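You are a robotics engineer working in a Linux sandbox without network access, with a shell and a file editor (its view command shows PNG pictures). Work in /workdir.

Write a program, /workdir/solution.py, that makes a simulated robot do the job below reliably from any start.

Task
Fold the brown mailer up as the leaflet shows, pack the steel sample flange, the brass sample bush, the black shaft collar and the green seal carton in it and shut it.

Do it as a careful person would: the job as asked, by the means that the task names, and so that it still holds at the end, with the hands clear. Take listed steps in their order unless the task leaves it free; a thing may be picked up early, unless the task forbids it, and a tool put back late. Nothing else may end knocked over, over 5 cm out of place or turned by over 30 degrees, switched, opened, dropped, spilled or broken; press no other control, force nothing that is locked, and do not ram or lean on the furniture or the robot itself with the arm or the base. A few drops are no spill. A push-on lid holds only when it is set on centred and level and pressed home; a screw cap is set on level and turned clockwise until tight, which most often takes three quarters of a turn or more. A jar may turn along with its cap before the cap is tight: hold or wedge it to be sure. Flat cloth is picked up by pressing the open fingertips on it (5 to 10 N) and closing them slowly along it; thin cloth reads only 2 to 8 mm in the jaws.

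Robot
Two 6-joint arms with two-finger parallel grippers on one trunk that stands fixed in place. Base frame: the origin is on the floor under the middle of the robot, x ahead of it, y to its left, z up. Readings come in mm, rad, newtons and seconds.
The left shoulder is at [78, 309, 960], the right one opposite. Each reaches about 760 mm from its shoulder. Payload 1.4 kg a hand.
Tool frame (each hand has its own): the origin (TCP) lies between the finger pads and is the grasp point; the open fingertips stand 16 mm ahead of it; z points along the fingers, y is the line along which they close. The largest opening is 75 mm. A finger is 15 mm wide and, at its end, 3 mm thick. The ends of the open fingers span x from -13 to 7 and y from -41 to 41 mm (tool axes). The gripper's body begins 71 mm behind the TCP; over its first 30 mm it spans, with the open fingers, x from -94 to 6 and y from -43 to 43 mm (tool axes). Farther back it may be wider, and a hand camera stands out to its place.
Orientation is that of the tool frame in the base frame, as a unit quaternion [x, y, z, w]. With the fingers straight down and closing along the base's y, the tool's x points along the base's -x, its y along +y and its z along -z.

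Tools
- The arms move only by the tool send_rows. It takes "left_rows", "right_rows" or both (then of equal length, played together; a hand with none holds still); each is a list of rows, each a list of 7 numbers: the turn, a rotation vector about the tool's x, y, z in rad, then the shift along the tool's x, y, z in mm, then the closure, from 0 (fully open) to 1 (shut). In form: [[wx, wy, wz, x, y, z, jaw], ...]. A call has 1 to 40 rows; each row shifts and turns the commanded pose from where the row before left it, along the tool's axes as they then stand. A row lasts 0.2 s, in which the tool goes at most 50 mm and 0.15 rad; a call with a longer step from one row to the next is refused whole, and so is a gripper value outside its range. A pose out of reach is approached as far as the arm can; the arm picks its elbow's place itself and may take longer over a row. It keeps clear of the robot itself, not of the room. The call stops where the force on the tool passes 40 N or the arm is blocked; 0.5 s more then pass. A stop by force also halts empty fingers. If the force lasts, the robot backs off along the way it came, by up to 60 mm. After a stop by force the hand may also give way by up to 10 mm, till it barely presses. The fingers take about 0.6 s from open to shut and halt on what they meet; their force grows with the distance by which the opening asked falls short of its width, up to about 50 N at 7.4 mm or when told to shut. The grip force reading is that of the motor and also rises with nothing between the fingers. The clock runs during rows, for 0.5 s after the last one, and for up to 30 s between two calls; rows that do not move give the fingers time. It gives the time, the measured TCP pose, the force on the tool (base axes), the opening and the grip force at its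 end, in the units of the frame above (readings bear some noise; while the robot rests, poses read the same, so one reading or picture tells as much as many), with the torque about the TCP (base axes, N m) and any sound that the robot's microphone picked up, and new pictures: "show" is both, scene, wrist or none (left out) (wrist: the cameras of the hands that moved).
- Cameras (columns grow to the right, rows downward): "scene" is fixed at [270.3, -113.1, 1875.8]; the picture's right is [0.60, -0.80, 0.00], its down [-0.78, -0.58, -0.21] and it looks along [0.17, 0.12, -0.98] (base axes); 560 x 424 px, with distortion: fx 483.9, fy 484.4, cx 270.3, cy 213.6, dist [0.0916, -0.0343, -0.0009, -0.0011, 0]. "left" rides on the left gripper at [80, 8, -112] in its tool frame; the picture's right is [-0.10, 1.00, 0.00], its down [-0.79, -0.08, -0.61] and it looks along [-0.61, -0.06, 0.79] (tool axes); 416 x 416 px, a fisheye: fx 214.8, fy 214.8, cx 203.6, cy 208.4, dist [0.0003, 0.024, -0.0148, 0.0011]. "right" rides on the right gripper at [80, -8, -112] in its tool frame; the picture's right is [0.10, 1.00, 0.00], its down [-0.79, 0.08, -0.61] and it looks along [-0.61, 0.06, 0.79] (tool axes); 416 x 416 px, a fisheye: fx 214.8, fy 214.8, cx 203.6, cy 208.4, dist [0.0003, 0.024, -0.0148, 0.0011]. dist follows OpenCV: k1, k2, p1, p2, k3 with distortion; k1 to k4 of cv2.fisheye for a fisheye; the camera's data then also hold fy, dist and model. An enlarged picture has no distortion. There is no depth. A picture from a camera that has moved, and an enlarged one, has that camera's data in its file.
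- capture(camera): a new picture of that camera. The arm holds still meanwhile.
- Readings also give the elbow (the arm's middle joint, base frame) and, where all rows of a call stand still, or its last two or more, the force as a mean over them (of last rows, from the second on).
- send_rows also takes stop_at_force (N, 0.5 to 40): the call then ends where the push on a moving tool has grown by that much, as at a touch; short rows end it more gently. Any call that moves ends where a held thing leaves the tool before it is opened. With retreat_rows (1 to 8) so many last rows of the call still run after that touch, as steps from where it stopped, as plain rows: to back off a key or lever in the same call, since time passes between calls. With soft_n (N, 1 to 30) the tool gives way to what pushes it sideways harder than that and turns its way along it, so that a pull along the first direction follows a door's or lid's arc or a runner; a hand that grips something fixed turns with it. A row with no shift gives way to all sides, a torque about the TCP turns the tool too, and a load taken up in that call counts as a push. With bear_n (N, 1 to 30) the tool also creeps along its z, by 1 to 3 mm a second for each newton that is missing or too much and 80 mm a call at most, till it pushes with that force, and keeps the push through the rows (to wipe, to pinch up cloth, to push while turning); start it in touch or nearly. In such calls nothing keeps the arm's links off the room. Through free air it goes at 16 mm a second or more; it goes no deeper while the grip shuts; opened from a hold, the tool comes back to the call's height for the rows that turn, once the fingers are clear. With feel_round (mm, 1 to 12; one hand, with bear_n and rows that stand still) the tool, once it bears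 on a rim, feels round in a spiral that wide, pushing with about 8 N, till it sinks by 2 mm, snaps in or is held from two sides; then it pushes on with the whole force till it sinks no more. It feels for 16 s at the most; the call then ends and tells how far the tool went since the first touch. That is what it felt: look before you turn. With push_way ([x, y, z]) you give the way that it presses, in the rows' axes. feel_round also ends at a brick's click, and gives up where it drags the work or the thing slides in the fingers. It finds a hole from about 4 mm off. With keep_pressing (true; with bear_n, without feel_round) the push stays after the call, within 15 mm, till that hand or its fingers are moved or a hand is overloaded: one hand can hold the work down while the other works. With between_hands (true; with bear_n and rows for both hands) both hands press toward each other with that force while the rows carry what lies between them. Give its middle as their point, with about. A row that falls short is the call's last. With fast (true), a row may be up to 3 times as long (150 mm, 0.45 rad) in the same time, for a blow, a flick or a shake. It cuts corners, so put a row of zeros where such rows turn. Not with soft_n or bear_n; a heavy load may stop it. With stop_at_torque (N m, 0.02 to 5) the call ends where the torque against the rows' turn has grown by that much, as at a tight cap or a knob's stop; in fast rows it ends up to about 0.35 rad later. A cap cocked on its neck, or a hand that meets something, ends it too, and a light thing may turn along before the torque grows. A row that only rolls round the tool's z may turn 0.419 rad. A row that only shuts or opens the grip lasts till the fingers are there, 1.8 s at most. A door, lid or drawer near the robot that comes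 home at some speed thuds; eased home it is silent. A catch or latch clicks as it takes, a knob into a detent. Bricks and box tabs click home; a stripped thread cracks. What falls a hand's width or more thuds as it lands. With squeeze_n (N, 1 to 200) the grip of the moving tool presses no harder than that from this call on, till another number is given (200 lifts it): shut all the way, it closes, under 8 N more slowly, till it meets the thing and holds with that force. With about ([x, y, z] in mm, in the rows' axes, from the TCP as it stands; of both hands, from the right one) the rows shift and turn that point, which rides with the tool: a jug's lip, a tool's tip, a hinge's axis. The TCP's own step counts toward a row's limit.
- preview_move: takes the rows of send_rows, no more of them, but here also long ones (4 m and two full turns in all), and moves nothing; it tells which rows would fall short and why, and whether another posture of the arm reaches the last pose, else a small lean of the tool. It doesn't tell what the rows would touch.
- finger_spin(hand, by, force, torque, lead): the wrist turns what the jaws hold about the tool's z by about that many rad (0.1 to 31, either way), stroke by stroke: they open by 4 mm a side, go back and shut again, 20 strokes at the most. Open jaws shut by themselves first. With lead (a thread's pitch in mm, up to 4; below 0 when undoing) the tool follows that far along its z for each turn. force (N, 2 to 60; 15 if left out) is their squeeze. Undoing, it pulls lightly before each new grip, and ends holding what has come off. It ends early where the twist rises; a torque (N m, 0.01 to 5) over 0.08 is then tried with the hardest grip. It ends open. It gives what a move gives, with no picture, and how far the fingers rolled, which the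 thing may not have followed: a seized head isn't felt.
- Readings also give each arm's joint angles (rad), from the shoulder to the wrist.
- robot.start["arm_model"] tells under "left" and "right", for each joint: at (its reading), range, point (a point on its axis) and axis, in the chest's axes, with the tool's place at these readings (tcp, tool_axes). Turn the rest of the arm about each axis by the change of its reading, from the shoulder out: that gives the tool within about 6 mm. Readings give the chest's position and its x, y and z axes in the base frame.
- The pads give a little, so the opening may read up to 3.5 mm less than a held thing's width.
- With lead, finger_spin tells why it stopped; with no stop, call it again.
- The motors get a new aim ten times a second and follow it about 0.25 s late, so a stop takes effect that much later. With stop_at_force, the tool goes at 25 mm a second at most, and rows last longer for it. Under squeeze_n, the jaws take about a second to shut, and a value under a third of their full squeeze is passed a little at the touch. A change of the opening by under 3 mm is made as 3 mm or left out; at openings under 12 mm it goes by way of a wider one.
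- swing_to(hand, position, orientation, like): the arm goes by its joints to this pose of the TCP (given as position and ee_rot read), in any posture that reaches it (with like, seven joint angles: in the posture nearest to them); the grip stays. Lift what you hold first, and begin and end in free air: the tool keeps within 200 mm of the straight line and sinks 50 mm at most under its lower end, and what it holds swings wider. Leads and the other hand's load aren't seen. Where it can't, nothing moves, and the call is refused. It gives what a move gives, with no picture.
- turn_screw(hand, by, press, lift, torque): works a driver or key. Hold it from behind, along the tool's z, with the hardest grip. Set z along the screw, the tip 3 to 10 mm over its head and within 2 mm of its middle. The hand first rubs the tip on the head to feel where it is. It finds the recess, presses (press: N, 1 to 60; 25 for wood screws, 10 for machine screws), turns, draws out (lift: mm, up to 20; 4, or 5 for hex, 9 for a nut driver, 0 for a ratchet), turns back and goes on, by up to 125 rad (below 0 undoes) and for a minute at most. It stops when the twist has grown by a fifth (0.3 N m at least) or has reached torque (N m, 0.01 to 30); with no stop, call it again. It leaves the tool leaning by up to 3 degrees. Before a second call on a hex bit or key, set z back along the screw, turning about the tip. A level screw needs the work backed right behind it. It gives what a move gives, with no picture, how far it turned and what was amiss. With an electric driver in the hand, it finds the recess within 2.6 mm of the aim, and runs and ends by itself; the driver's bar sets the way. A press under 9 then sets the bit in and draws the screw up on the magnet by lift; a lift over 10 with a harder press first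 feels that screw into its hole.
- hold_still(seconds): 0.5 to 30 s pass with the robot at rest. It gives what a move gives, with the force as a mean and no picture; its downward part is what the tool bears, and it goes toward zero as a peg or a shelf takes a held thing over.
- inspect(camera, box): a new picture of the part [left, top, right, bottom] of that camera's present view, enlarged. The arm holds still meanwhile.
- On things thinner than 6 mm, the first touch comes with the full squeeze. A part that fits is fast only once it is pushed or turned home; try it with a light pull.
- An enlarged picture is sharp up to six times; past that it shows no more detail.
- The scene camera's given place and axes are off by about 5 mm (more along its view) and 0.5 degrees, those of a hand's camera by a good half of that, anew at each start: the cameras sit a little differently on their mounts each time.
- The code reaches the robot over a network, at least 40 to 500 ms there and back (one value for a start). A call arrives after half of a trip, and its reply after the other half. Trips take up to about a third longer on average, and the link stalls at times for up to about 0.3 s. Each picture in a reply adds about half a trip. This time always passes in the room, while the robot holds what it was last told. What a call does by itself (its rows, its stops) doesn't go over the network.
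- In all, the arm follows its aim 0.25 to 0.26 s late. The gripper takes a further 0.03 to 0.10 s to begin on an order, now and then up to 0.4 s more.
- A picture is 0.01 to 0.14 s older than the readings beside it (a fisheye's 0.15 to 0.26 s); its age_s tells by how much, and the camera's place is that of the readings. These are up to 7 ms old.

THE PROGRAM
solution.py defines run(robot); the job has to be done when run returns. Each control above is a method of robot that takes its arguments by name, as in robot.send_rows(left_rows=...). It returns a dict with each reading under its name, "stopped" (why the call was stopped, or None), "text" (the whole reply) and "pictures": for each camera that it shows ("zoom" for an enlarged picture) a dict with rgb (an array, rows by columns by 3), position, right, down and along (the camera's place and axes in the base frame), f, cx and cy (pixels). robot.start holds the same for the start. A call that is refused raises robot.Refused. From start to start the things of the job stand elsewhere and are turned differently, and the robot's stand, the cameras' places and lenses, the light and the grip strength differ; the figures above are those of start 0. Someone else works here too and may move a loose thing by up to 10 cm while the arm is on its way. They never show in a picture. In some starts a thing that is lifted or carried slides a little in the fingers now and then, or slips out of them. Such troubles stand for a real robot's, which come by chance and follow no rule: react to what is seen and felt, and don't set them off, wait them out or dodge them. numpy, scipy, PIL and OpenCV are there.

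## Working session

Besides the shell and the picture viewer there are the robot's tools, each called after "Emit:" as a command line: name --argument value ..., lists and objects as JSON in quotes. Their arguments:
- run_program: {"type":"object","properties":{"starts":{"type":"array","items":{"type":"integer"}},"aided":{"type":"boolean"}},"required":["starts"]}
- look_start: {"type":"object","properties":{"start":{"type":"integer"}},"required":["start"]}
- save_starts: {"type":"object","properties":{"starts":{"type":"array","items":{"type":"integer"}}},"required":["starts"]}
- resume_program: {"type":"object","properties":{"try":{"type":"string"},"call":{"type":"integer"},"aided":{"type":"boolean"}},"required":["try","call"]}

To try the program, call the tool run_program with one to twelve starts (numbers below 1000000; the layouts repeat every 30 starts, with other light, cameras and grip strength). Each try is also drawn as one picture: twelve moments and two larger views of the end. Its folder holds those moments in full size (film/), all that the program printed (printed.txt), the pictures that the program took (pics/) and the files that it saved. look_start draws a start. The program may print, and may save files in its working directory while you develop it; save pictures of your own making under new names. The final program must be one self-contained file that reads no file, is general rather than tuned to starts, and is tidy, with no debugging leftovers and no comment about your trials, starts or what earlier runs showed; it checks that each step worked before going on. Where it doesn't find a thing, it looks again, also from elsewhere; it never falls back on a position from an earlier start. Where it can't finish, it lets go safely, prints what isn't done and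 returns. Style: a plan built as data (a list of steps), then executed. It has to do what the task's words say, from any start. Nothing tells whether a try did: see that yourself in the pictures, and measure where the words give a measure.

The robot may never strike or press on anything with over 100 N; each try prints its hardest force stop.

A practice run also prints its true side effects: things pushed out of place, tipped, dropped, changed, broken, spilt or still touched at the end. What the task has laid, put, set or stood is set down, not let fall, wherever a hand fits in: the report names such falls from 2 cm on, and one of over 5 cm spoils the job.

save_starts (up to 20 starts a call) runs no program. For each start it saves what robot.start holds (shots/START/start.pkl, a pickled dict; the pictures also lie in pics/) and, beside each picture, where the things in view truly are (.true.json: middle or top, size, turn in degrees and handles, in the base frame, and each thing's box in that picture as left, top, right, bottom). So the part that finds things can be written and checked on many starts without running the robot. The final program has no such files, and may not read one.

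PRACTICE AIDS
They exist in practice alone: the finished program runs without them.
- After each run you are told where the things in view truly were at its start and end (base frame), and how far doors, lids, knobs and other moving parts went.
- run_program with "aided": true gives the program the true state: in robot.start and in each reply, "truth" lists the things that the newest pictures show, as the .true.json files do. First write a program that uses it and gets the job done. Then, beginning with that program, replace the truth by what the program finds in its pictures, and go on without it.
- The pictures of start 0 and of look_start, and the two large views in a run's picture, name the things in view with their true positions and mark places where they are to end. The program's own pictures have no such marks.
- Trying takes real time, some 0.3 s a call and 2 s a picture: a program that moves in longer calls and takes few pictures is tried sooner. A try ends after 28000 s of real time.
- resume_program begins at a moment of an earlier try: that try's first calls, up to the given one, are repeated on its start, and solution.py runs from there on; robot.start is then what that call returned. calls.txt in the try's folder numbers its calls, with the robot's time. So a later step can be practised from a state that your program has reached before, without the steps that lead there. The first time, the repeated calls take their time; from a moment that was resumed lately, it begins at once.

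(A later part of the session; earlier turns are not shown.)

```bash
cd /workdir && ls && wc -l src/*.py && cat src/g_shut.py
```

```text
__pycache__
bak
dev
pics
runs
shots
solution.py
src
start0
  151 src/a_geometry.py
  321 src/b_vision.py
  267 src/c_motion.py
  211 src/d_job.py
  349 src/e_fold.py
  204 src/f_pack.py
  117 src/g_shut.py
   67 src/h_plan.py
 1687 total

# ---------------------------------------------------------------- wings, flap and lid

def crease_wing(job, s):
    """Takes a wing in the fingers and turns it about its crease."""
    name = SIDE[s] + ' wing'

    def grip(wing, lid, back=0., **aim):
        return astride(job.box, name, (s * 114, 166), {**job.folds, name: wing, 'lid': lid}, 50, back, **aim)
    wing, lid = job.folds.get(name, 0), job.folds['lid']
    job.swing({s: grip(wing, lid, 70, opening=45)})
    job.go({s: grip(wing, lid)}, 20)
    pinch(job, s, 'wing')
    job.go({s: [grip(a, -3) for a in np.linspace(wing + 10, 95, 8)]}, 10, hold=2)
    job.go({s: [grip(a, 0) for a in (75, 55)]}, 10)
    job.let_go(s)
    job.stand_back(s)
    job.look({name: 48, 'lid': 0})
    job.need(name, 30)


def fold_wing(job, s):
    """Pushes a wing round with one finger and pinches it to the lid, so that it springs back to square."""
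    name = SIDE[s] + ' wing'
    hold_front(job, -s)
    if job.folds.get(name, 0) < 30:
        crease_wing(job, s)
    box, begin = job.box, job.folds[name]
    R = box.hand(-s * 62, 0, 90 - s * 90)

    def spot(a, opening, off=0., push=0.):
        p, turned = on_panel(name, (s * 112, 146, -np.interp(a, (0, 90, 150), (4, 2, 0)) - off), {**job.folds, name: a})
        way = box.way(turned[:, 2])
        return Aim(box.point(p), R, opening, way * push, finger(R, -box.way(Y), opening)), way
    near = spot(begin, 60, 12)[0]
    job.swing({s: Aim(near.p + box.way(s * 65, 5, 35), R, 60, at=near.at)})
    job.go({s: near}, 20)
    job.sweep(s, [(*spot(a, 60), min(2.4 * (a - begin), crease_moment(90, a)) / 28)
                  for a in np.linspace(begin + 8, 135, 10)], 2, brace=.5)
    job.go({s: [spot(138, 32, push=4)[0], spot(152, 18, push=2)[0], spot(165, 8)[0]], -s: job.brace(-s, Z)}, 4, hold=5)
    job.go({s: [spot(150, 25)[0], spot(130, 45)[0], spot(110, 60)[0], spot(90, 60, 5)[0], spot(88, 60, 60)[0]]}, 12)
    job.stand_back(s)
    job.look({name: 90, 'lid': job.folds['lid']})
    job.need(name, 84)
    job.folds[name] = 94


def flap_grip(box, lid, flap, back=0., **aim):
    return astride(box, 'flap', (50, 239), {'back': 89, 'lid': lid, 'flap': flap}, 45, back, **aim)


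def fold_flap(job):
    """Takes the flap in the fingers and creases it, but no more than need be: its spring is to hold the lid shut."""
    job.free_hands()
    job.look({'lid': job.folds['lid']})
    box, lid, flap = job.box, job.folds['lid'], job.folds['flap']
    job.swing({1: flap_grip(box, lid, flap, 60, opening=45), -1: view(-1, y=60)})
    job.go({1: flap_grip(box, lid, flap)}, 15)
    pinch(job, 1, 'flap')
    job.go({1: [flap_grip(box, -a / 10, a, force=-Z * 4) for a in np.linspace(flap, 80, 7)[1:]]}, 8, hold=3)
    job.go({1: [flap_grip(box, -2, 60), flap_grip(box, 0, 40)]}, 8)
    job.let_go(1)
    job.stand_back(1)
    job.look({'flap': 38, 'lid': 0})
    job.need('flap', 26)


def lid_press(job, lid, push=0., off=0.):
    """The shut left hand on the lid, near its crease."""
    p, R = on_panel('lid', (-4, 150, -3 - off), {'back': 90, 'lid': lid})
    return Aim(job.box.point(p), job.box.hand(42, -20, 180), 0, job.box.way(R[:, 2]) * push)


def flap_push(job, lid, flap, press=None, off=0.):
    """The shut right hand bends the flap and steers the lid by it, while the left may press on the lid."""
    p, R = on_panel('flap', (0, 247, -2.5 - off), {'back': 90, 'lid': lid, 'flap': flap})
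    push = np.clip(4.3 * (flap - job.folds['flap']), 0, crease_moment(155, flap)) / 38
    spring = crease_moment(164, lid) * np.clip((lid - job.folds['lid']) / (13 + .7 * abs(job.folds['lid'])), 0, 1)
    drag = np.clip((spring - 40 * (press or 0) - push * (38 + 100 * cosd(flap))) / (100 * sind(flap)), -.7 * push, .7 * push)
    hand = job.box.hand(-28, np.interp(lid + flap, (60, 170), (10, 30)), 0)
    return Push(Aim(job.box.point(p), hand, 0, job.box.way(R[:, 1]) * drag), job.box.way(R[:, 2]), push,
                None if press is None else lid_press(job, lid, press))


def tuck_flap(job):
    """The right hand steers the flap in behind the front wall, while the left bears against it on the lid."""
    job.free_hands()
    job.look({'lid': job.folds['lid'], 'flap': job.folds['flap']})
    lid, flap = job.folds['lid'], job.folds['flap']
    near = flap_push(job, lid, flap, off=35).aim
    job.swing({1: Aim(near.p + job.box.way(120, 0, 10), near.R, 0), -1: Aim(job.box.point(-150, 30, 150), job.box.hand(42, -10, 180), 0)})
    job.go({1: near})
    job.go({1: flap_push(job, lid, flap, off=8).aim}, 15)
    met = max(36, lid + 3), max(70, flap + 10)
    job.sweep(1, [flap_push(job, *angles) for angles in np.linspace((min(lid + 6, met[0]), flap + 4), met, 6)], 3, 8, settle=0)
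    job.look({'lid': met[0], 'flap': met[1]})
    job.folds.update(lid=lid, flap=flap)
    job.go({-1: lid_press(job, met[0], off=22)}, 20)
    job.go({-1: lid_press(job, met[0], off=2)}, 6)
    job.sweep(1, [flap_push(job, max(a, met[0]), b, press) for a, b, press in (
        (40, 81, 3), (44, 91, 6), (48, 100, 8), (50, 106, 9), (51, 110, 9), (52, 110, 9), (56, 110, 9), (60, 110, 9),
        (65, 108, 9))], 1, 4, settle=0)
    p = job.arm[1].place()
    job.go({-1: lid_press(job, 70, 9), 1: [Aim(p), Aim(p + job.box.way(0, -12, 6))]}, 6)
    job.go({1: Aim(p + job.box.way(90, -20, 70), job.box.hand(-30, 10, 0))}, 15)
    job.look({'lid': 71, 'flap': 100})
    job.need('flap', 82)


def shut_lid(job):
    """Tucks the flap in and presses the lid home."""
    tuck_flap(job)
    job.go({-1: [lid_press(job, a, n) for a, n in ((77, 11), (84, 13), (91, 16))]}, 4, hold=10)
    job.go({-1: [Aim(job.arm[-1].place(), force=-Z * 2), lid_press(job, 88, off=40)]}, 8)
    job.stand_back(1, -1)
    job.look({'lid': 88, 'flap': 90})
    job.need('lid', 78)
```

```bash
cd /workdir && cat src/h_plan.py && cat dev/mk.sh && cat dev/u1.py && cat dev/u2.py && cat dev/hooks.py | head -150
```

```text
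# ---------------------------------------------------------------- the plan

# After a failure the creases named are measured anew, and the plan is taken up so many steps back.
Step = namedtuple('Step', 'what do details creases back', defaults=[(), (), 0])
ATTEMPTS = 4
PLAN = [
    Step('find the mailer', find_mailer),
    Step('calibrate the right hand', calibrate, [1], back=1),
    Step('calibrate the left hand', calibrate, [-1], back=2),
    Step('bring both hands to one frame', centre_frame),
    Step('clear the right of the table', clear_side, [1]),
    Step('clear the left of the table', clear_side, [-1]),
    Step('bring the blank to the work place', place_blank),
    Step('fold the front wall up', fold_front, [], ['front']),
    Step('fold the back wall up', fold_back, [], ['front', 'back', 'lid'], back=1),
    Step('turn the mailer', turn_mailer, [], ['front', 'back']),
    Step('fold the right ears in', fold_ears, [1], ['back']),
    Step('fold the left ears in', fold_ears, [-1], ['back']),
    Step('raise the left side', raise_side, [-1], ['back', 'left outer']),
    Step('raise the right side', raise_side, [1], ['back', 'right outer']),
    Step('roll and lock the right side', roll_side, [1], ['back', 'right outer', 'right top', 'right inner'], back=4),
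    Step('roll and lock the left side', roll_side, [-1], ['left outer', 'left top', 'left inner'], back=5),
    *[Step('pack the ' + name, pack, [name]) for name in SAMPLES],
    Step('fold the left wing in', fold_wing, [-1], ['lid', 'left wing']),
    Step('fold the right wing in', fold_wing, [1], ['lid', 'right wing']),
    Step('fold the flap', fold_flap, [], ['lid', 'flap']),
    Step('shut the lid', shut_lid, [], ['lid', 'flap']),
]


def recover(job, step):
    """Puts down what is carried, lets go of the mailer and sees how it stands."""
    for name in list(job.holds.values()):
        if name in SAMPLES and is_held(job, name):
            put_aside(job, name)
    job.free_hands()
    if step.creases:
        job.look({name: job.folds.get(name, 0) for name in step.creases})


def attempt(job, what, do, *details):
    try:
        do(job, *details)
        return True
    except (Trouble, job.robot.Refused) as trouble:
        print('Could not %s: %s.' % (what, trouble))
        return False


def carry_out(job, i=0):
    failures = [0] * len(PLAN)
    while i < len(PLAN):
        step = PLAN[i]
        if attempt(job, step.what, step.do, *step.details):
            i += 1
            continue
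        failures[i] += 1
        if not any(attempt(job, 'stand clear', recover, step) for _ in range(2)) or failures[i] == ATTEMPTS:
            return print('Not done: %s.' % '; '.join(step.what for step in PLAN[i:]))
        i -= step.back
    print('The mailer is folded, packed and shut.')


def run(robot):
    carry_out(Job(robot))
#!/bin/sh
cd /workdir; if [ $# -gt 0 ]; then cat src/*.py dev/hooks.py $@ > solution.py; else cat src/*.py > solution.py; fi
def run(robot):
    steps(begin(robot),most=3.5)
def run(robot):
    job=begin(robot,'063_start7');first=[1];inner=flap_push
    def off(job,*a,**k):
        p=inner(job,*a,**k)
        if D.troubles<1:
            p.aim.p=p.aim.p+job.box.way(0,-7,0)
            if p.other: p.other.p=p.other.p+job.box.way(0,-7,0)
        return p
    globals()['flap_push']=off
    steps(job,most=3)

# ---- dev hooks
import pickle,glob,time as _time,traceback
np.set_printoptions(precision=1,suppress=True,linewidth=200)
DRY=globals().get('DRY',False)
def say(*a): print(*a) if DRY else print(*a,file=open('log.txt','a'))
def n3(v): return ','.join('%.0f'%x for x in v)
AB={'front':'fw','back':'bw','lid':'lid','flap':'fl'};TN={'front wall':'front','back wall':'back','lid':'lid','tuck flap':'flap'}
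for _s in('left','right'):
    for _k,_v,_a in(('front ear','front ear','fe'),('back ear','back ear','be'),('outer wall','outer','o'),('wall top','top','t'),('inner wall','inner','i'),('lid wing','wing','w')): TN[_s+' '+_k]=_s+' '+_v;AB[_s+' '+_v]=_s[0]+_a
class D: job=None;ang={};shown={};box=None;t=0;calls=0;things={};states={};looks=[];step=0;W0=None
def note_truth(r):
    D.t=r.get('time',D.t)
    for x in r.get('truth') or []:
        if 'now' in x: D.ang[TN[x['name'][13:]]]=x['now']
        elif x['name']=='brown mailer': D.box=(*x['centre'][:2],x['yaw'],x['tilt'])
        elif x['name'] in SAMPLES: D.things[x['name']]=x
def changes():
    o=''
    for k,v in D.ang.items():
        if abs(v-D.shown.get(k,0))>=2.5: o+=' %s=%.0f'%(AB[k],v);D.shown[k]=v
    if D.box and norm(vec(D.box)-D.shown.get('box',0))>=2: o+=' @'+n3(D.box);D.shown['box']=vec(D.box)
    for k,x in D.things.items():
        c=vec(x['centre']);b=D.box and Frame(D.box[:2],D.box[2]).local(c)
        if k in D.job.packed and norm(c-D.shown.get(k,c))<40: D.shown[k]=c;continue
        if norm(c-D.shown.get(k,c))>=1.5: o+=' [%s %s%s]'%(k.split()[-1],'in '+n3(b) if D.box and abs(b[0])<110 and abs(b[1])<70 else n3(c-Z*TABLE),' tilt %d'%x['tilt'] if x.get('tilt') else '')
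        if k not in D.shown or norm(c-D.shown[k])>=1.5: D.shown[k]=c
    return o
class Spy:
    def __init__(s,robot): s.r=robot;s.start=robot.start;s.Refused=robot.Refused
    def __getattr__(s,k):
        def f(**kw):
            r=getattr(s.r,k)(**kw);D.calls+=1;note_truth(r)
            ex=[l for l in r.get('text','').split('\n') if not re.match('time|(left|right)[_ ](position|ee_rot|ft_force|mean force|moment|mean moment|opening|grasp_force|joint|elbow)|chest|stops so far|picture|scene',l) and l]
            if ex and k!='capture' and k!='inspect': say('   !!',' / '.join(ex)[:110])
            return r
        return f
_send=Hands.send
def send(self,poses,hold,**kw):
    try: _send(self,poses,hold,**kw)
    finally:
        if not DRY:
            B=D.job.box or WORLD;o='c%d'%D.calls
            for s in poses:
                a=self.arm[s];p=a.place();e=p-a.aim.p
                if p[2]<TABLE+150 or norm(e)>5: o+=' %s %s e%s F%s%s'%(a.name[0].upper(),n3(B.local(p)),n3(e@B.R),n3(a.force@B.R),' op%.0f'%a.opening if 1<a.opening<74 else '')
            c=changes()
            if c or ' ' in o: say(o+c)
Hands.send=send
_look=Job.look
def look(self,doubtful={},*a,**k):
    before=(self.box.o,self.box.yaw,dict(self.folds))
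    cams=_look(self,doubtful,*a,**k)
    D.looks.append((D.calls,[{k:v for k,v in c.items() if k not in('smooth','red less blue','sign')} for c in cams],before,doubtful,dict(D.ang),D.box,(self.box.o,self.box.yaw,dict(self.folds))));pickle.dump(D.looks,open('looks.pkl','wb'))
    o='   look c%d'%D.calls
    if D.box and D.W0:
        T=Frame(D.W0.point(D.box[0],D.box[1],0),D.box[2]+D.W0.yaw);o+=' err %s,%.1f'%(n3(T.local(self.box.o)[:2]),wrap(self.box.yaw-T.yaw))
    say(o,*['%s %.0f(%s)'%(AB[k],v,'%.0f'%D.ang[k] if k in D.ang else '?') for k,v in self.folds.items() if k in doubtful or abs(v-D.ang.get(k,v))>7])
    return cams
if not DRY: Job.look=look
_learn=Arm.learn
def learn(self,s): m=_learn(self,s);say('   learn',self.flaws,m);return m
Arm.learn=learn
def freeze(job):
    arms={s:{k:(v.__dict__ if k=='aim' else v) for k,v in a.__dict__.items()} for s,a in job.arm.items()};fr=lambda f:f and (f.o,f.yaw)
    rest={k:v for k,v in job.__dict__.items() if k not in('robot','hands','arm','go','swing','box','samples')}
    rest['grip']=rest.get('grip') and tuple(rest['grip'])
    return pickle.dumps((arms,fr(job.box),{k:fr(v) for k,v in job.samples.items()},rest,D.ang,D.calls,D.step,fr(D.W0),D.things,D.box))
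def thaw(robot,prev):
    def dist(S):
        k=min(S,key=lambda k:abs(k-robot.start['time']));A=pickle.loads(S[k])[0]
        return abs(k-robot.start['time'])+sum(norm(A[s]['reading'][0]-robot.start[n+'_position'])+norm(A[s]['q']-vec(robot.start[n+'_joint angles'])[A[s]['joints']])*100 for s,n in SIDE.items())
    S=min((pickle.load(open(f,'rb')) for p in prev.split() for f in glob.glob('/workdir/runs/%s*/states.pkl'%p)),key=dist);t=min(S,key=lambda k:abs(k-robot.start['time']));D.states={k:v for k,v in S.items() if k<=t}
    arms,box,samples,rest,D.ang,D.calls,D.step,W0,D.things,D.box=pickle.loads(S[t]);fr=lambda f:f and Frame(f[0],f[1],f[0][2]);D.W0=fr(W0)
    job=Job.__new__(Job);job.robot=robot;h=job.hands=Hands.__new__(Hands);h.robot=robot;h.heard='';h.arm={}
    for s,d in arms.items():
        a=h.arm[s]=Arm.__new__(Arm);a.steady=np.zeros(3);a.gains=None;a.__dict__.update(d);a.aim=Aim();a.aim.__dict__.update(d['aim'])
    job.arm,job.go,job.swing=h.arm,h.go,h.swing;job.box=fr(box);job.packed=set();job.locked=set();job.samples={k:fr(v) for k,v in samples.items()};job.__dict__.update(rest);job.grip=rest.get('grip') and Grip(*rest['grip'])
    say('resumed at',t,robot.start['time'],'step',D.step);return job
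def mark(job,what=''):
    try: D.states[D.t]=freeze(job)
    except Exception as e: say('freeze failed',repr(e))
    if not DRY: pickle.dump(D.states,open('states.pkl','wb'))
    say('== c%d t%.0f %s'%(D.calls,D.t,what))
def begin(robot,prev=None):
    robot=Spy(robot);note_truth(robot.start);D.job=thaw(robot,prev) if prev else Job(robot);return D.job
_attempt=attempt
def attempt(job,what,do,*details):
    names=[s.what for s in PLAN]
    if what in names:
        D.step=names.index(what)
        if D.step>=D.last: mark(job,'%d stop'%D.step);raise Enough()
    mark(job,'%d %s'%(D.step,what))
    def logged(job,*a):
        try: do(job,*a)
        except Exception as e: say('TROUBLE',repr(e)[:200]);D.troubles+=(1 if D.step>5 and not 16<=D.step<=19 else .3);raise
    ok=_attempt(job,what,logged,*details)
    if D.troubles>D.most: mark(job,'enough');raise Enough()
    if what in(names[0],names[3]) and D.box: R=rot(Z,job.box.yaw-D.box[2]);D.W0=Frame(job.box.o-R@vec(*D.box[:2],0),job.box.yaw-D.box[2],0)
    return ok
class Enough(Exception): pass
def steps(job,last=99,most=5):
    D.last,D.most,D.troubles=last,most,0
    try: carry_out(job,D.step);mark(job,'end')
    except Enough: pass
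def zoom(job,half=150,at=(0,0,50)):
    cam=with_colours(job.robot.start['pictures']['scene']) if 'scene' in job.robot.start.get('pictures',{}) else None
    if cam is None:
        if not hasattr(D,'scene'): D.scene=with_colours(job.robot.capture(camera='scene')['pictures']['scene'])
        cam=D.scene
    c=project(cam,job.box.point(*at));h=half*.45;job.robot.inspect(camera='scene',box=[int(c[0]-h),int(c[1]-h),int(c[0]+h),int(c[1]+h)])
def film(job,*cams,**kw):
    inner=Hands.send
    def send(self,*a,**k):
        inner(self,*a,**k)
        if DRY: return
        for c in cams: zoom(job,**kw) if c=='zoom' else job.robot.capture(camera=c)
    Hands.send=send
    return lambda:setattr(Hands,'send',inner)
```

```bash
cd /workdir && cat src/a_geometry.py src/c_motion.py
```

```text
"""Folds the brown mailer as its leaflet shows, packs the four samples in it and shuts it.

Lengths are in mm, forces in N and angles in degrees, except for joint angles (rad).
The mailer's own axes are u (along its length), v (toward the lid) and z (up from the table).
"""
import re
from collections import namedtuple

import cv2
import numpy as np
from scipy.ndimage import map_coordinates
from scipy.spatial.transform import Rotation

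# ---------------------------------------------------------------- geometry

X, Y, Z = np.eye(3)
TABLE = 720.0


class Trouble(Exception):
    """A step did not work out."""


def vec(*v):
    return np.array(v[0] if len(v) == 1 else v, float)


def norm(v):
    return float(np.linalg.norm(v))


def unit(v):
    return vec(v) / norm(v)


def sind(a):
    return np.sin(np.radians(a))


def cosd(a):
    return np.cos(np.radians(a))


def wrap(a):
    return (a + 180) % 360 - 180


def turn_by(w):
    """The matrix of a rotation vector (rad)."""
    x, y, z = w
    a = (x * x + y * y + z * z) ** .5 + 1e-12
    k = np.array([[0, -z, y], [z, 0, -x], [-y, x, 0]]) / a
    return np.eye(3) + np.sin(a) * k + (1 - np.cos(a)) * k @ k


def turn_of(R):
    """The rotation vector (rad) of a matrix."""
    return Rotation.from_matrix(R).as_rotvec()


def rot(axis, degrees):
    return turn_by(unit(axis) * np.radians(degrees))


def axes(z, x):
    """Axes with the given z, and x as near to the given one as can be."""
    z = unit(z)
    x = unit(vec(x) - z * (vec(x) @ z))
    return np.column_stack([x, np.cross(z, x), z])


class Frame:
    """A place on the table, and a turn about the vertical."""

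    def __init__(self, centre, yaw, z=TABLE):
        self.o, self.yaw, self.R = vec(centre[0], centre[1], z), yaw, rot(Z, yaw)

    def point(self, *p):
        return self.o + vec(*p) @ self.R.T

    def way(self, *v):
        return vec(*v) @ self.R.T

    def local(self, p):
        return (vec(p) - self.o) @ self.R

    def hand(self, to_u, to_v, camera):
        """Tool axes: fingers down, but pointing so many degrees to +u and +v; the camera at that bearing."""
        z = unit((np.tan(np.radians(to_u)), np.tan(np.radians(to_v)), -1))
        lean = turn_by(np.cross(-Z, z) * np.arccos(-z[2]) / (np.hypot(*z[:2]) + 1e-12))
        return self.R @ lean @ axes(-Z, (cosd(camera), sind(camera), 0))


WORLD = Frame((0, 0), 0, 0)

# ---------------------------------------------------------------- the mailer

Panel = namedtuple('Panel', 'parent crease axis outline')


def side_panels(s, side):
    def mirrored(*points):
        return vec([(s * u, v) for u, v in points])
    ear = mirrored((90, 54.7), (133, 54.7), (137, 58.5), (137, 91.3), (112.5, 105.5), (90, 106.8))
    axis = (0, -s, 0)
    return {
        side + ' front ear': Panel('front', (s * 90, 0), axis, ear * (1, -1)),
        side + ' back ear': Panel('back', (s * 90, 0), axis, ear),
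        side + ' outer': Panel('base', (s * 93.2, 0), axis,
                               mirrored((93.2, -52.7), (151.2, -52.7), (151.2, 52.7), (93.2, 52.7))),
        side + ' top': Panel(side + ' outer', (s * 151.2, 0), axis,
                             mirrored((151.2, -48.5), (158.1, -48.5), (158.1, 48.5), (151.2, 48.5))),
        side + ' inner': Panel(side + ' top', (s * 158.1, 0), axis,
                               mirrored((158.1, -48.5), (213, -45.6), (213, 45.6), (158.1, 48.5))),
        side + ' wing': Panel('lid', (s * 82.2, 0), axis,
                              mirrored((82.2, 111.5), (98, 114.5), (112, 123), (123, 136), (130.5, 153),
                                       (130.5, 184.5), (82.2, 201.5)))}


SIDE = {1: 'right', -1: 'left'}
PANELS = {
    'base': Panel(None, None, None, vec((-93.2, -51.5), (93.2, -51.5), (93.2, 51.5), (-93.2, 51.5))),
    'front': Panel('base', (0, -51.5), (-1, 0, 0), vec((-90, -51.5), (-90, -109), (90, -109), (90, -51.5))),
    'back': Panel('base', (0, 51.5), (1, 0, 0), vec((-90, 51.5), (90, 51.5), (90, 109.5), (-90, 109.5))),
    'lid': Panel('back', (0, 109.5), (1, 0, 0), vec((-82.2, 109.5), (82.2, 109.5), (82.2, 209), (-82.2, 209))),
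    'flap': Panel('lid', (0, 209), (1, 0, 0), vec((-77.3, 209), (77.3, 209), (77.3, 243), (72, 255), (60, 260.5),
                                                  (-60, 260.5), (-72, 255), (-77.3, 243))),
    **side_panels(1, 'right'), **side_panels(-1, 'left')}


def folded(folds):
    """Each panel's turn and shift from the flat blank, with the creases at these angles."""
    placed = {'base': (np.eye(3), np.zeros(3))}
    for name, panel in PANELS.items():
        if panel.parent:
            R, t = placed[panel.parent]
            r, c = rot(panel.axis, folds.get(name, 0)), vec(*panel.crease, 1.5)
            placed[name] = R @ r, t + R @ (c - r @ c)
    return placed


def on_panel(name, point, folds):
    """Where a point of the flat blank gets to, and the panel's axes there."""
    R, t = folded(folds)[name]
    return R @ vec(point) + t, R


def crease_moment(length, angle):
    """N mm that it takes to bend a crease of that length so far."""
    return length * np.clip(angle / 13, 0, 1) * (1.1 + .003 * angle)


# ---------------------------------------------------------------- the arms

TCP, TIP = vec(0, 0, 0), vec(0, 0, 16)
STIFFNESS = vec(80, 80, 80, 10, 10, 10)                                   # N m / rad
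FRICTION = vec((4, 13, 8, 12, 9, 8), (-4, -17, -11, -10, -8, -8)) / 1000  # rad, going up and going down
BACKLASH = np.radians((.15, .07, .05, .07, .06, .06))
# An arm's flaws: joint zeros (degrees), shift of its base, shift and turn of its camera on the mount.
FLAW_SPREAD = vec(1, .8, .8, 5, 2.5, 2.5, 25, 15, 10, 3, 3, 3, .3, .3, .3)


def jaw_for(opening):
    return 1 - opening / 75


def finger(R, toward, opening):
    """The inner corner, in tool axes, of the fingertip that lies toward that side."""
    return vec(0, np.sign(R[:, 1] @ toward) * opening / 2, 16)


class Aim:
    """A waypoint: the tool's point `at` goes to p, turned R, and pushes with `force`. None keeps what was."""

    def __init__(self, p=None, R=None, opening=None, force=(0, 0, 0), at=TIP):
        self.p, self.R, self.opening, self.force, self.at = p, R, opening, vec(force), at


class Arm:
    """One arm: its kinematics, how it is truly built, and what it was last told."""

    def __init__(self, name, start):
        model, chest = start['arm_model'][name], vec(start['chest position'])
        self.name, self.joints = name, [i for i, axis in enumerate(model['axis']) if norm(axis) > .5]
        self.zero, self.range, self.points = [vec(model[k])[self.joints] for k in ('at', 'range', 'point')]
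        self.points = self.points + chest
        self.axes = vec([unit(model['axis'][i]) for i in self.joints])
        self.tool = vec(model['tcp']) + chest, Rotation.from_matrix(vec(model['tool_axes']).T).as_matrix()
        self.flaws, self.way, self.aim, self.steady = np.zeros(15), np.zeros(6), Aim(), np.zeros(3)
        self.gains = None
        self.read(start)
        self.restart()

    def nominal(self, q):
        """TCP, tool axes, and the joints' points and axes, as the readings have them."""
        R, t, points, turns = np.eye(3), np.zeros(3), [], []
        for axis, point, angle in zip(self.axes, self.points, q - self.zero):
            points.append(R @ point + t)
            turns.append(R @ axis)
            r = turn_by(axis * angle)
            R, t = R @ r, t + R @ (point - r @ point)
        return R @ self.tool[0] + t, R @ self.tool[1], vec(points), vec(turns)

    def true(self, q, at=TCP, flaws=None):
        """Where that point of the tool truly is, the tool's axes, and the Jacobian of both."""
        flaws = self.flaws if flaws is None else flaws
        p, R, points, turns = self.nominal(q + np.radians(flaws[:6]))
        p = p + R @ at
        return p + flaws[6:9], R, np.vstack([np.cross(turns, p - points).T, turns.T])

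    def solve(self, p, R, at=TCP, seed=vec(.4, .6, 1.6, .7, 1.55, 0), flaws=None):
        """Joint angles for a pose, and the miss in mm and degrees. At a joint's limit the turn gives way."""
        q, low, high = seed.copy(), self.range[:, 0] + .05, self.range[:, 1] - .05
        for _ in range(40):
            here, turned, J = self.true(q, at, flaws)
            miss = np.r_[p - here, 40 * turn_of(R @ turned.T)]
            J[3:] *= 40
            d = np.linalg.solve(J.T @ J + 4 * np.eye(6), J.T @ miss)
            J[:, (q <= low) & (d < 0) | (q >= high) & (d > 0)] = 0
            d = np.linalg.solve(J.T @ J + 4 * np.eye(6), J.T @ miss)
            q = np.clip(q + d * min(1, .3 / (np.abs(d).max() + 1e-9)), low, high)
            if np.abs(d).max() < 2e-5:
                break
        return q, norm(miss[:3]), np.degrees(norm(miss[3:]) / 40)

    def slack(self, q):
        """How far the joints stay from their limits."""
        return np.minimum(q - self.range[:, 0], self.range[:, 1] - q).min()

    def read(self, reply):
        self.reading = vec(reply[self.name + '_position']), Rotation.from_quat(reply[self.name + '_ee_rot']).as_matrix()
        self.q = vec(reply[self.name + '_joint angles'])[self.joints]
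        self.force, self.opening = vec(reply[self.name + '_ft_force']), reply[self.name + '_opening']

    def restart(self):
        """Takes up the pose at which the arm stands; what it is told to hold is then known only roughly."""
        self.told, self.goal, self.doubt = self.reading, self.q - BACKLASH * self.way, 1.
        p, R, _ = self.true(self.goal, self.aim.at)
        self.aim = Aim(p, R, self.opening if self.aim.opening is None else self.aim.opening, at=self.aim.at)

    def astray(self):
        """Whether the hand stands farther from its goal than friction explains."""
        return norm(self.reading[0] - self.nominal(self.goal + BACKLASH * self.way)[0]) > 9

    def settle(self):
        """In free air, what is left of the miss is an error in the pose thought to be commanded."""
        p, R = self.nominal(self.goal + BACKLASH * self.way)[:2]
        self.told = (self.told[0] + self.doubt * (self.reading[0] - p),
                     turn_by(self.doubt * turn_of(self.reading[1] @ R.T)) @ self.told[1])
        self.doubt = max(.2, self.doubt / (1 + self.doubt))

    def place(self, at=None):
        """Where a point of the tool has got to."""
        return self.true(self.q - BACKLASH * self.way, self.aim.at if at is None else at)[0]

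    def lag(self):
        return self.aim.p - self.place()

    def give(self, way):
        """mm per newton by which the aimed point yields along that direction."""
        lever = self.true(self.goal, self.aim.at)[2][:3].T @ way
        return (lever * lever / STIFFNESS).sum() / 1000

    def command(self, q, aim):
        """The pose to ask for so that the soft joints get to q, against their friction and the aim's force."""
        self.way, self.goal = np.where(np.abs(q - self.goal) > 3e-4, np.sign(q - self.goal), self.way), q
        torque = self.true(q, aim.at)[2][:3].T @ aim.force / 1000
        q = q + torque / STIFFNESS + np.abs(self.way) * np.where(self.way > 0, *FRICTION) + BACKLASH * self.way
        return (*self.nominal(np.clip(q, self.range[:, 0] + .02, self.range[:, 1] - .02))[:2], jaw_for(aim.opening))

    def camera_pose(self, q, mount, flaws):
        p, R, _ = self.true(q, mount + flaws[9:12], flaws)
        return p, R @ turn_by(np.radians(flaws[12:]))

    def camera(self, picture):
        """The hand's picture, with the posture, mount and tool axes that it was taken with."""
        cam, (p, R) = with_colours(picture, self.gains), self.reading
        return self.corrected({**cam, 'q': self.q - BACKLASH * self.way, 'mount': (cam['position'] - p) @ R, 'axes': R,
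                               'load': norm(self.aim.force)})

    def corrected(self, cam):
        """The camera where it truly was."""
        place, turned = self.camera_pose(cam['q'], cam['mount'], self.flaws)
        return moved_camera(cam, place - cam['position'], turned @ cam['axes'].T)

    def camera_slope(self, q, mount):
        """How the camera's place and turn change with each flaw."""
        p, R = self.camera_pose(q, mount, self.flaws)
        poses = [self.camera_pose(q, mount, self.flaws + .05 * e) for e in np.eye(15)]
        return vec([np.r_[a - p, np.degrees(turn_of(b @ R.T))] for a, b in poses]).T / .05

    def learn(self, sights):
        """Fits the flaws to sights (posture, mount, place, axes, covariance). Gives each sight's misfit."""
        for attempt in range(6):
            info, pull, misfits = np.diag(FLAW_SPREAD ** -2), -self.flaws / FLAW_SPREAD ** 2, []
            for q, mount, p, R, cover in sights:
                place, turned = self.camera_pose(q, mount, self.flaws)
                miss, slope = np.r_[p - place, np.degrees(turn_of(R @ turned.T))], self.camera_slope(q, mount)
                weight = np.linalg.inv(cover + np.diag([.5] * 3 + [.03] * 3))
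                misfits.append(miss @ weight @ miss / 6)
                weight /= 1 + misfits[-1] / 2 * (attempt > 1)
                info, pull = info + slope.T @ weight @ slope, pull + slope.T @ weight @ miss
            self.flaws = self.flaws + np.linalg.solve(info, pull)
        return vec(misfits)


class Hands:
    """Both arms, moved by waypoints in true coordinates. Side +1 is the right arm, -1 the left."""

    def __init__(self, robot):
        self.robot, self.heard = robot, ''
        self.arm = {s: Arm(name, robot.start) for s, name in SIDE.items()}

    def go(self, paths, step=30, hold=0, **options):
        """Takes each hand of {side: aims} through its aims along straight lines, both in step."""
        paths = {s: aims if isinstance(aims, list) else [aims] for s, aims in paths.items()}
        poses = {s: [] for s in paths}
        for i in range(max(map(len, paths.values()))):
            legs, count = {}, 1
            for s, aims in paths.items():
                new, old = aims[min(i, len(aims) - 1)], self.arm[s].aim
                begin = old.p + old.R @ (new.at - old.at)
                new = Aim(begin if new.p is None else new.p, old.R if new.R is None else new.R,
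                          old.opening if new.opening is None else new.opening, new.force, new.at)
                legs[s] = begin, old, new, turn_of(new.R @ old.R.T)
                count = max(count, norm(new.p - begin) / step, norm(legs[s][3]) / .11, norm(new.force - old.force) / 4)
            count = int(np.ceil(count))
            for s, (begin, old, new, turn) in legs.items():
                arm = self.arm[s]
                for t in np.arange(1, count + 1) / count:
                    aim = Aim(begin + t * (new.p - begin), turn_by(turn * t) @ old.R,
                              old.opening + t * (new.opening - old.opening), old.force + t * (new.force - old.force), new.at)
                    poses[s].append(arm.command(arm.solve(aim.p, aim.R, aim.at, arm.goal)[0], aim))
                arm.aim = new
        self.send(poses, hold, **options)

    def swing(self, aims, hold=1, **options):
        """Takes each hand of {side: aim} through free air by its joints."""
        ends = {s: self.arm[s].solve(aim.p, aim.R, aim.at)[0] for s, aim in aims.items()}
        count = 1 + int(max(np.abs((q - self.arm[s].goal) * (1.2, 1.2, 1.2, 1, 1, 1)).max() for s, q in ends.items()) / .1)
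        poses = {}
        for s, aim in aims.items():
            arm = self.arm[s]
            arm.aim = Aim(aim.p, aim.R, arm.aim.opening if aim.opening is None else aim.opening, at=aim.at)
            poses[s] = [arm.command(q, arm.aim) for q in np.linspace(arm.goal, ends[s], count + 1)[1:]]
        self.send(poses, hold, **options)
        if any(self.arm[s].astray() for s in aims):
            self.wait(.5)
        for s in aims:
            if not self.arm[s].astray() or self.catch_up(s, poses[s][-1], **options):
                self.arm[s].settle()

    def catch_up(self, s, pose, **options):
        """Makes good a large miss. If that does not help, the arm is held up rather than mistold, and it is undone."""
        arm = self.arm[s]
        told, arm.doubt = arm.told, 1.
        arm.settle()
        mended = arm.told
        self.send({s: [pose]}, 2, **options)
        if not arm.astray():
            return True
        self.send({s: [(*mended, pose[2])]}, 1, **options)
        arm.told = told
        return False

    def rows(self, poses):
        """Rows through the poses, and for each row the pose that it heads for."""
        rows, heads, here = {s: [] for s in poses}, [], {s: self.arm[s].told for s in poses}
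        for i, goals in enumerate(zip(*poses.values())):
            goals = dict(zip(poses, goals))
            turns = {s: turn_of(here[s][1].T @ goals[s][1]) for s in poses}
            count = 1 + int(max(max(norm(goals[s][0] - here[s][0]) / 49, norm(turns[s]) / .148) for s in poses))
            heads += [i] * count
            for s, (p, R, jaw) in goals.items():
                for k in range(count):
                    shift = (p - here[s][0]) / count @ here[s][1] @ turn_by(turns[s] * k / count)
                    rows[s].append(np.r_[turns[s] / count, shift, np.clip(jaw, 0, 1)].round(6).tolist())
                here[s] = p, R
        return rows, heads

    def send(self, poses, hold, carrying=False, **options):
        """Plays the poses. Card that slides in the fingers stops a call; unless carrying, the move then goes on."""
        poses = {s: path + path[-1:] * hold for s, path in poses.items()}
        for _ in range(5):
            held = {s: (*arm.told, jaw_for(arm.aim.opening)) for s, arm in self.arm.items()}
            rows, heads = self.rows(poses)
            for first in range(0, len(heads), 40):
                reply = self.robot.send_rows(**{SIDE[s] + '_rows': r[first:first + 40] for s, r in rows.items()}, **options)
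                self.take(reply)
                if reply['stopped']:
                    break
            else:
                for s, path in poses.items():
                    self.arm[s].told = path[-1][:2]
                return
            if carrying or 'left the tool' not in reply['stopped']:
                break
            row = re.search(r'row (\d+)', reply['text'])
            done = heads[min(len(heads) - 1, first + int(row.group(1)) - 1)] if row else 0
            left = heads[-1] + 1 - done
            poses = {s: poses[s][done:] if s in poses else [held[s]] * left for s in self.arm}
            for arm in self.arm.values():
                arm.told, arm.doubt = arm.reading, 1.
        for arm in self.arm.values():
            arm.restart()
        raise Trouble('a move was stopped: ' + reply['stopped'])

    def take(self, reply):
        self.heard += ''.join(re.findall(r'heard:.*', reply['text']))
        for arm in self.arm.values():
            arm.read(reply)

    def wait(self, seconds):
        self.take(self.robot.hold_still(seconds=seconds))

    def picture(self, s):
        return self.arm[s].camera(self.robot.capture(camera=SIDE[s])['pictures'][SIDE[s]])
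```

```bash
cd /workdir && cat src/d_job.py && cat dev/tuck.py && cat dev/log.sh && cat dev/ed.py
```

```text
# ---------------------------------------------------------------- what all steps share

FLAT_PLACE, WORK_PLACE = Frame((405, -45), 0), Frame((395, 0), -90)
# A waypoint of a push on card, and what the other hand does meanwhile.
Push = namedtuple('Push', 'aim way newtons other', defaults=[None])


def view(s, x=WORK_PLACE.o[0] - 20, y=0):
    """The open hand above its own side, its camera looking in at the mailer."""
    return Aim(vec(x, y - s * 110, TABLE + 180), WORLD.hand(0, s * 25, -s * 90), 75)


def aside(s):
    """The open hand well out of the way, its camera looking over its side of the table."""
    return Aim(vec(400, -s * 380, TABLE + 210), WORLD.hand(25, 0, 180), 75)


class Job:
    """The hands, and what is known of the mailer and the samples."""

    def __init__(self, robot):
        self.robot, self.hands = robot, Hands(robot)
        self.arm, self.go, self.swing = self.hands.arm, self.hands.go, self.hands.swing
        self.box, self.folds, self.samples, self.packed = None, {}, {}, set()
        self.holds, self.grip, self.locked = {1: None, -1: None}, None, set()

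    def look(self, doubtful={}, slip=10):
        """Measures the mailer's place and creases. Doubtful creases are given with the angles they should have."""
        cams, folds = [self.hands.picture(s) for s in SIDE], {**self.folds, **doubtful}
        fit = fit_mailer(cams, self.box, folds, doubtful, slip)
        elsewhere = better_place(cams, fit.box, folds)
        if elsewhere:
            other = fit_mailer(cams, elsewhere, folds, doubtful, 10)
            fit = max(fit, other, key=lambda f: f.edges)
        if fit.edges < 50:
            raise Trouble('the mailer is not seen where it should be')
        self.box, self.folds = fit.box, fit.folds
        return fit.cams

    def need(self, name, least):
        if self.folds.get(name, 0) < least:
            raise Trouble('the %s panel stands at %.0f degrees only' % (name, self.folds.get(name, 0)))

    def brace(self, s, push):
        """The aim with which a holding hand bears a level push on the mailer."""
        return Aim(force=self.arm[s].steady - push * (1, 1, 0), at=self.arm[s].aim.at)

    def sweep(self, s, path, chunk, step=12, brace=0., settle=1):
        """Pushes card along a path, pushing more or less by the lag that is read after each chunk of it."""
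        arm, extra = self.arm[s], 0
        chunks = [path[i:i + chunk] for i in range(0, len(path), chunk)]
        for i, part in enumerate(chunks + [path[-1:]] * settle):
            paths = {s: []}
            for aim, way, newtons, other in (Push(*push) for push in part):
                force = way * max(newtons + extra, 0)
                paths[s].append(Aim(aim.p + .3 * force, aim.R, aim.opening, aim.force + force, aim.at))
                if other or brace:
                    paths.setdefault(-s, []).append(other or self.brace(-s, brace * (aim.force + force)))
            self.go(paths, step)
            if norm(arm.lag()) > 24 or other and norm(self.arm[-s].lag()) > 14:
                raise Trouble('the card does not give way as it should')
            lag = arm.lag() @ way
            extra += np.clip(.7 * lag / arm.give(way), -3, 3)
            if i >= len(chunks) - 1 and lag < 2.5:
                break

    def let_go(self, s):
        """Eases off, opens a little and draws the hand back along its fingers."""
        arm = self.arm[s]
        at, opening = arm.aim.at, min(75, arm.opening + 22)
        self.go({s: [Aim(arm.place(), at=at), Aim(opening=opening, at=at)]}, hold=2, squeeze_n=200)
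        self.go({s: Aim(arm.aim.p - arm.aim.R[:, 2] * 75 + Z * 10, at=at)})
        self.holds[s] = None

    def stand_back(self, *sides):
        """Lifts the hands and takes them to where their cameras see the mailer."""
        self.go({s: Aim(vec(*self.arm[s].aim.p[:2], max(self.arm[s].aim.p[2], TABLE + 130)), at=self.arm[s].aim.at)
                 for s in sides}, 45)
        self.swing({s: view(s) for s in sides})

    def free_hands(self):
        for s in SIDE:
            if self.arm[s].place(TIP)[2] < TABLE + 150:
                self.let_go(s)
        self.stand_back(1, -1)


# ---------------------------------------------------------------- getting ready

def search_blank(job, cams):
    fit = fit_outline(cams, find_blank(cams), {}, (20, 5), {}, (2, .3), (9, 5, 3))
    if fit.edges < 100:
        raise Trouble('the blank is not found')
    job.box = fit.box


def see_blank(job):
    """Finds the blank with the scene camera or, failing that, with the right hand's."""
    try:
        search_blank(job, [with_colours(job.robot.capture(camera='scene')['pictures']['scene'])])
    except Trouble:
        job.swing({1: view(1)})
        search_blank(job, [job.hands.picture(1)])
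        job.swing({1: aside(1)})


def find_mailer(job):
    job.go({s: Aim(arm.aim.p + Z * max(0, TABLE + 200 - arm.aim.p[2])) for s, arm in job.arm.items()})
    job.swing({s: aside(s) for s in SIDE})
    see_blank(job)


def hand_points(arm, q):
    """The outermost points of a hand and its wrist."""
    p, R, joints, _ = arm.nominal(q)
    return np.vstack([p + vec((90, 0, -112), (-94, 0, -60), (0, 45, 16), (0, -45, 16), (-44, 0, -166)) @ R.T, joints[3]])


def in_free_air(arm, postures):
    points = np.vstack([hand_points(arm, q) for q in postures])
    return points[:, 2].min() > TABLE + 65 and 215 < points[:, 0].min() and points[:, 0].max() < 600


def telling_postures(job, s, count):
    """Postures over the work place that see the blank and together tell most about the arm's flaws."""
    arm, rng, mount, options = job.arm[s], np.random.default_rng(count), vec(80, 0, -112), []
    for _ in range(4000):
        R = WORLD.hand(rng.uniform(-35, 50), s * rng.uniform(-30, 50), 180 + s * rng.uniform(-50, 120))
        p = vec(rng.uniform(320, 500), s * rng.uniform(-220, 40), TABLE + rng.uniform(90, 170))
        sight = job.box.point(0, 45, 0) - p - R @ mount
        if len(options) < 50 and norm(sight) < 380 and unit(sight) @ R @ (-.3, 0, .95) > .93:
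            q, miss, lean = arm.solve(p, R)
            if miss + lean < .5 and arm.slack(q) > .15 and in_free_air(arm, [q]):
                options.append((q, arm.camera_slope(q, mount) * vec(1, 1, 1, 4, 4, 4)[:, None]))
    info, chosen = np.diag(FLAW_SPREAD ** -2), []
    while options and len(chosen) < count:
        q, slope = options.pop(int(np.argmax([np.linalg.slogdet(info + j.T @ j)[1] for _, j in options])))
        info = info + slope.T @ slope
        chosen.append(q)
    return sorted(chosen, key=lambda q: abs(q[5] - min(c[5] for c in chosen)))


def sight_of_blank(job, cam, rough):
    fit = fit_outline([aimed_at_blank(cam, job.box) if rough else cam], job.box, {}, (.01, .01), {}, (10, 3),
                      (20, 14, 9, 5, 3, 3) if rough else (9, 5, 3, 3))
    return cam['q'], cam['mount'], fit.cams[0]['position'], fit.cams[0]['axes'], fit.cover[-6:, -6:]


def calibrate(job, s):
    """Learns how far the hand and its camera truly lie from the readings, by looking at the blank from all round."""
    arm, taken, sights = job.arm[s], [], []
    for q in telling_postures(job, s, 8):
        if not in_free_air(arm, np.linspace(arm.goal, q, 8)):
            job.swing({s: view(s)}, hold=0)
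        job.swing({s: Aim(*arm.true(q, TIP)[:2], 75)}, hold=2)
        taken.append(job.hands.picture(s))
    job.swing({s: aside(s)})
    before = job.box
    see_blank(job)
    if norm(job.box.o - before.o) > 6 or abs(wrap(job.box.yaw - before.yaw)) > 2:
        raise Trouble('the blank has been moved')
    job.box, arm.flaws, arm.gains = before, np.zeros(15), np.median([cam['gains'] for cam in taken], 0)
    for rough in (True, False):
        sights = [sight_of_blank(job, arm.corrected(cam), rough) for cam in taken]
        misfits = arm.learn(sights)
    arm.aim = Aim(*arm.true(arm.goal, TIP)[:2], 75)
    if (misfits < 3).sum() < 6:
        raise Trouble('the pictures of the blank do not agree')


def centre_frame(job):
    """The scene camera has put the blank some mm off, which both arms have taken for a flaw of their own."""
    shift = np.mean([arm.flaws[6:9] for arm in job.arm.values()], 0) * (1, 1, 0)
    job.box = Frame(job.box.o - shift, job.box.yaw)
    for arm in job.arm.values():
        arm.flaws[6:9] -= shift
        arm.aim.p = arm.aim.p - shift


def drag(job, middle, turn):
    """Presses on the blank with both hands, takes its middle to that place and turns it."""
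    start, press = job.box.point(0, 45, 3), 10
    near = -X * np.clip(start[0] - 470, 0, 45)
    above, stroke = {}, {}
    for s in SIDE:
        way = [start + (middle - start) * t + rot(Z, turn * (t - .5)) @ (near - Y * s * 95) for t in np.linspace(0, 1, 7)]
        turns = [WORLD.hand(np.interp(p[0], (360, 420, 500), (6, 12, 25)), s * 20, 180) for p in way]
        above[s] = Aim(way[0] + Z * 70, turns[0], 0)
        stroke[s] = [Aim(way[0] + Z * 8), Aim(way[0]), Aim(force=-Z * press)]
        stroke[s] += [Aim(b, R, force=(b - a) / max(norm(b - a), 3) * press * .65 - Z * press)
                      for a, b, R in zip(way, way[1:], turns[1:])]
        stroke[s].append(Aim(force=-Z * press))
    job.swing(above, hold=0)
    job.go({s: aims[0] for s, aims in stroke.items()})
    job.go({s: aims[1:] for s, aims in stroke.items()}, 10, hold=1)
    job.go({s: [Aim(arm.place(), force=-Z * 2), Aim(arm.place() + Z * 60)] for s, arm in job.arm.items()})


def place_blank(job):
    """Drags the blank in front of the robot, the lid to the left: the long walls are then folded across the robot."""
    goal = FLAT_PLACE.point(0, 45, 3)
    for _ in range(9):
        job.swing({s: view(s) for s in SIDE})
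        search_blank(job, [job.hands.picture(s) for s in SIDE])
        off, turn = norm(job.box.point(0, 45, 3) - goal), wrap(FLAT_PLACE.yaw - job.box.yaw)
        if off < 14 and abs(turn) < 5:
            return job.look()
        drag(job, goal, 0 if off > 45 else np.clip(1.15 * turn, -55, 55))
    raise Trouble('the blank does not follow the hands')

import re,sys,glob,numpy as np
for d in sorted(sum([glob.glob('/workdir/runs/%s*'%r) for r in sys.argv[1:]],[])):
    t=open(d+'/log.txt').read()
    for part in re.split(r'== .* shut the lid\n',t)[1:]:
        lid,fl,o=0,39,[]
        for l in part.split('==')[0].split('\n'):
            a=re.search(r'lid=(-?\d+)',l);b=re.search(r'fl=(-?\d+)',l)
            if a: lid=int(a[1])
            if b: fl=int(b[1])
            if (a or b) and 33<lid<75: o.append('%d/%d'%(lid,fl)+('(%.0f)'%(100-99.5*np.sin(np.radians(lid))-51.5*np.sin(np.radians(lid+fl))) if 53<lid<66 else ''))
        print(d.split('/')[-1][1:].replace('start',''),*o)
#!/bin/sh
d=$(ls -dt /workdir/runs/*${1}* | head -1); echo $d; cat $d/log.txt | tail -n ${2:-200}
def sub(f,*pairs):
    f='/workdir/'+f;s=open(f).read()
    for a,b in pairs:
        if isinstance(a,tuple): i=s.index(a[0]);j=s.index(a[1],i) if a[1] else len(s);s=s[:i]+b+s[j:]
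        else: assert s.count(a)==1,(f,a,s.count(a));s=s.replace(a,b)
    open(f,'w').write(s)
```

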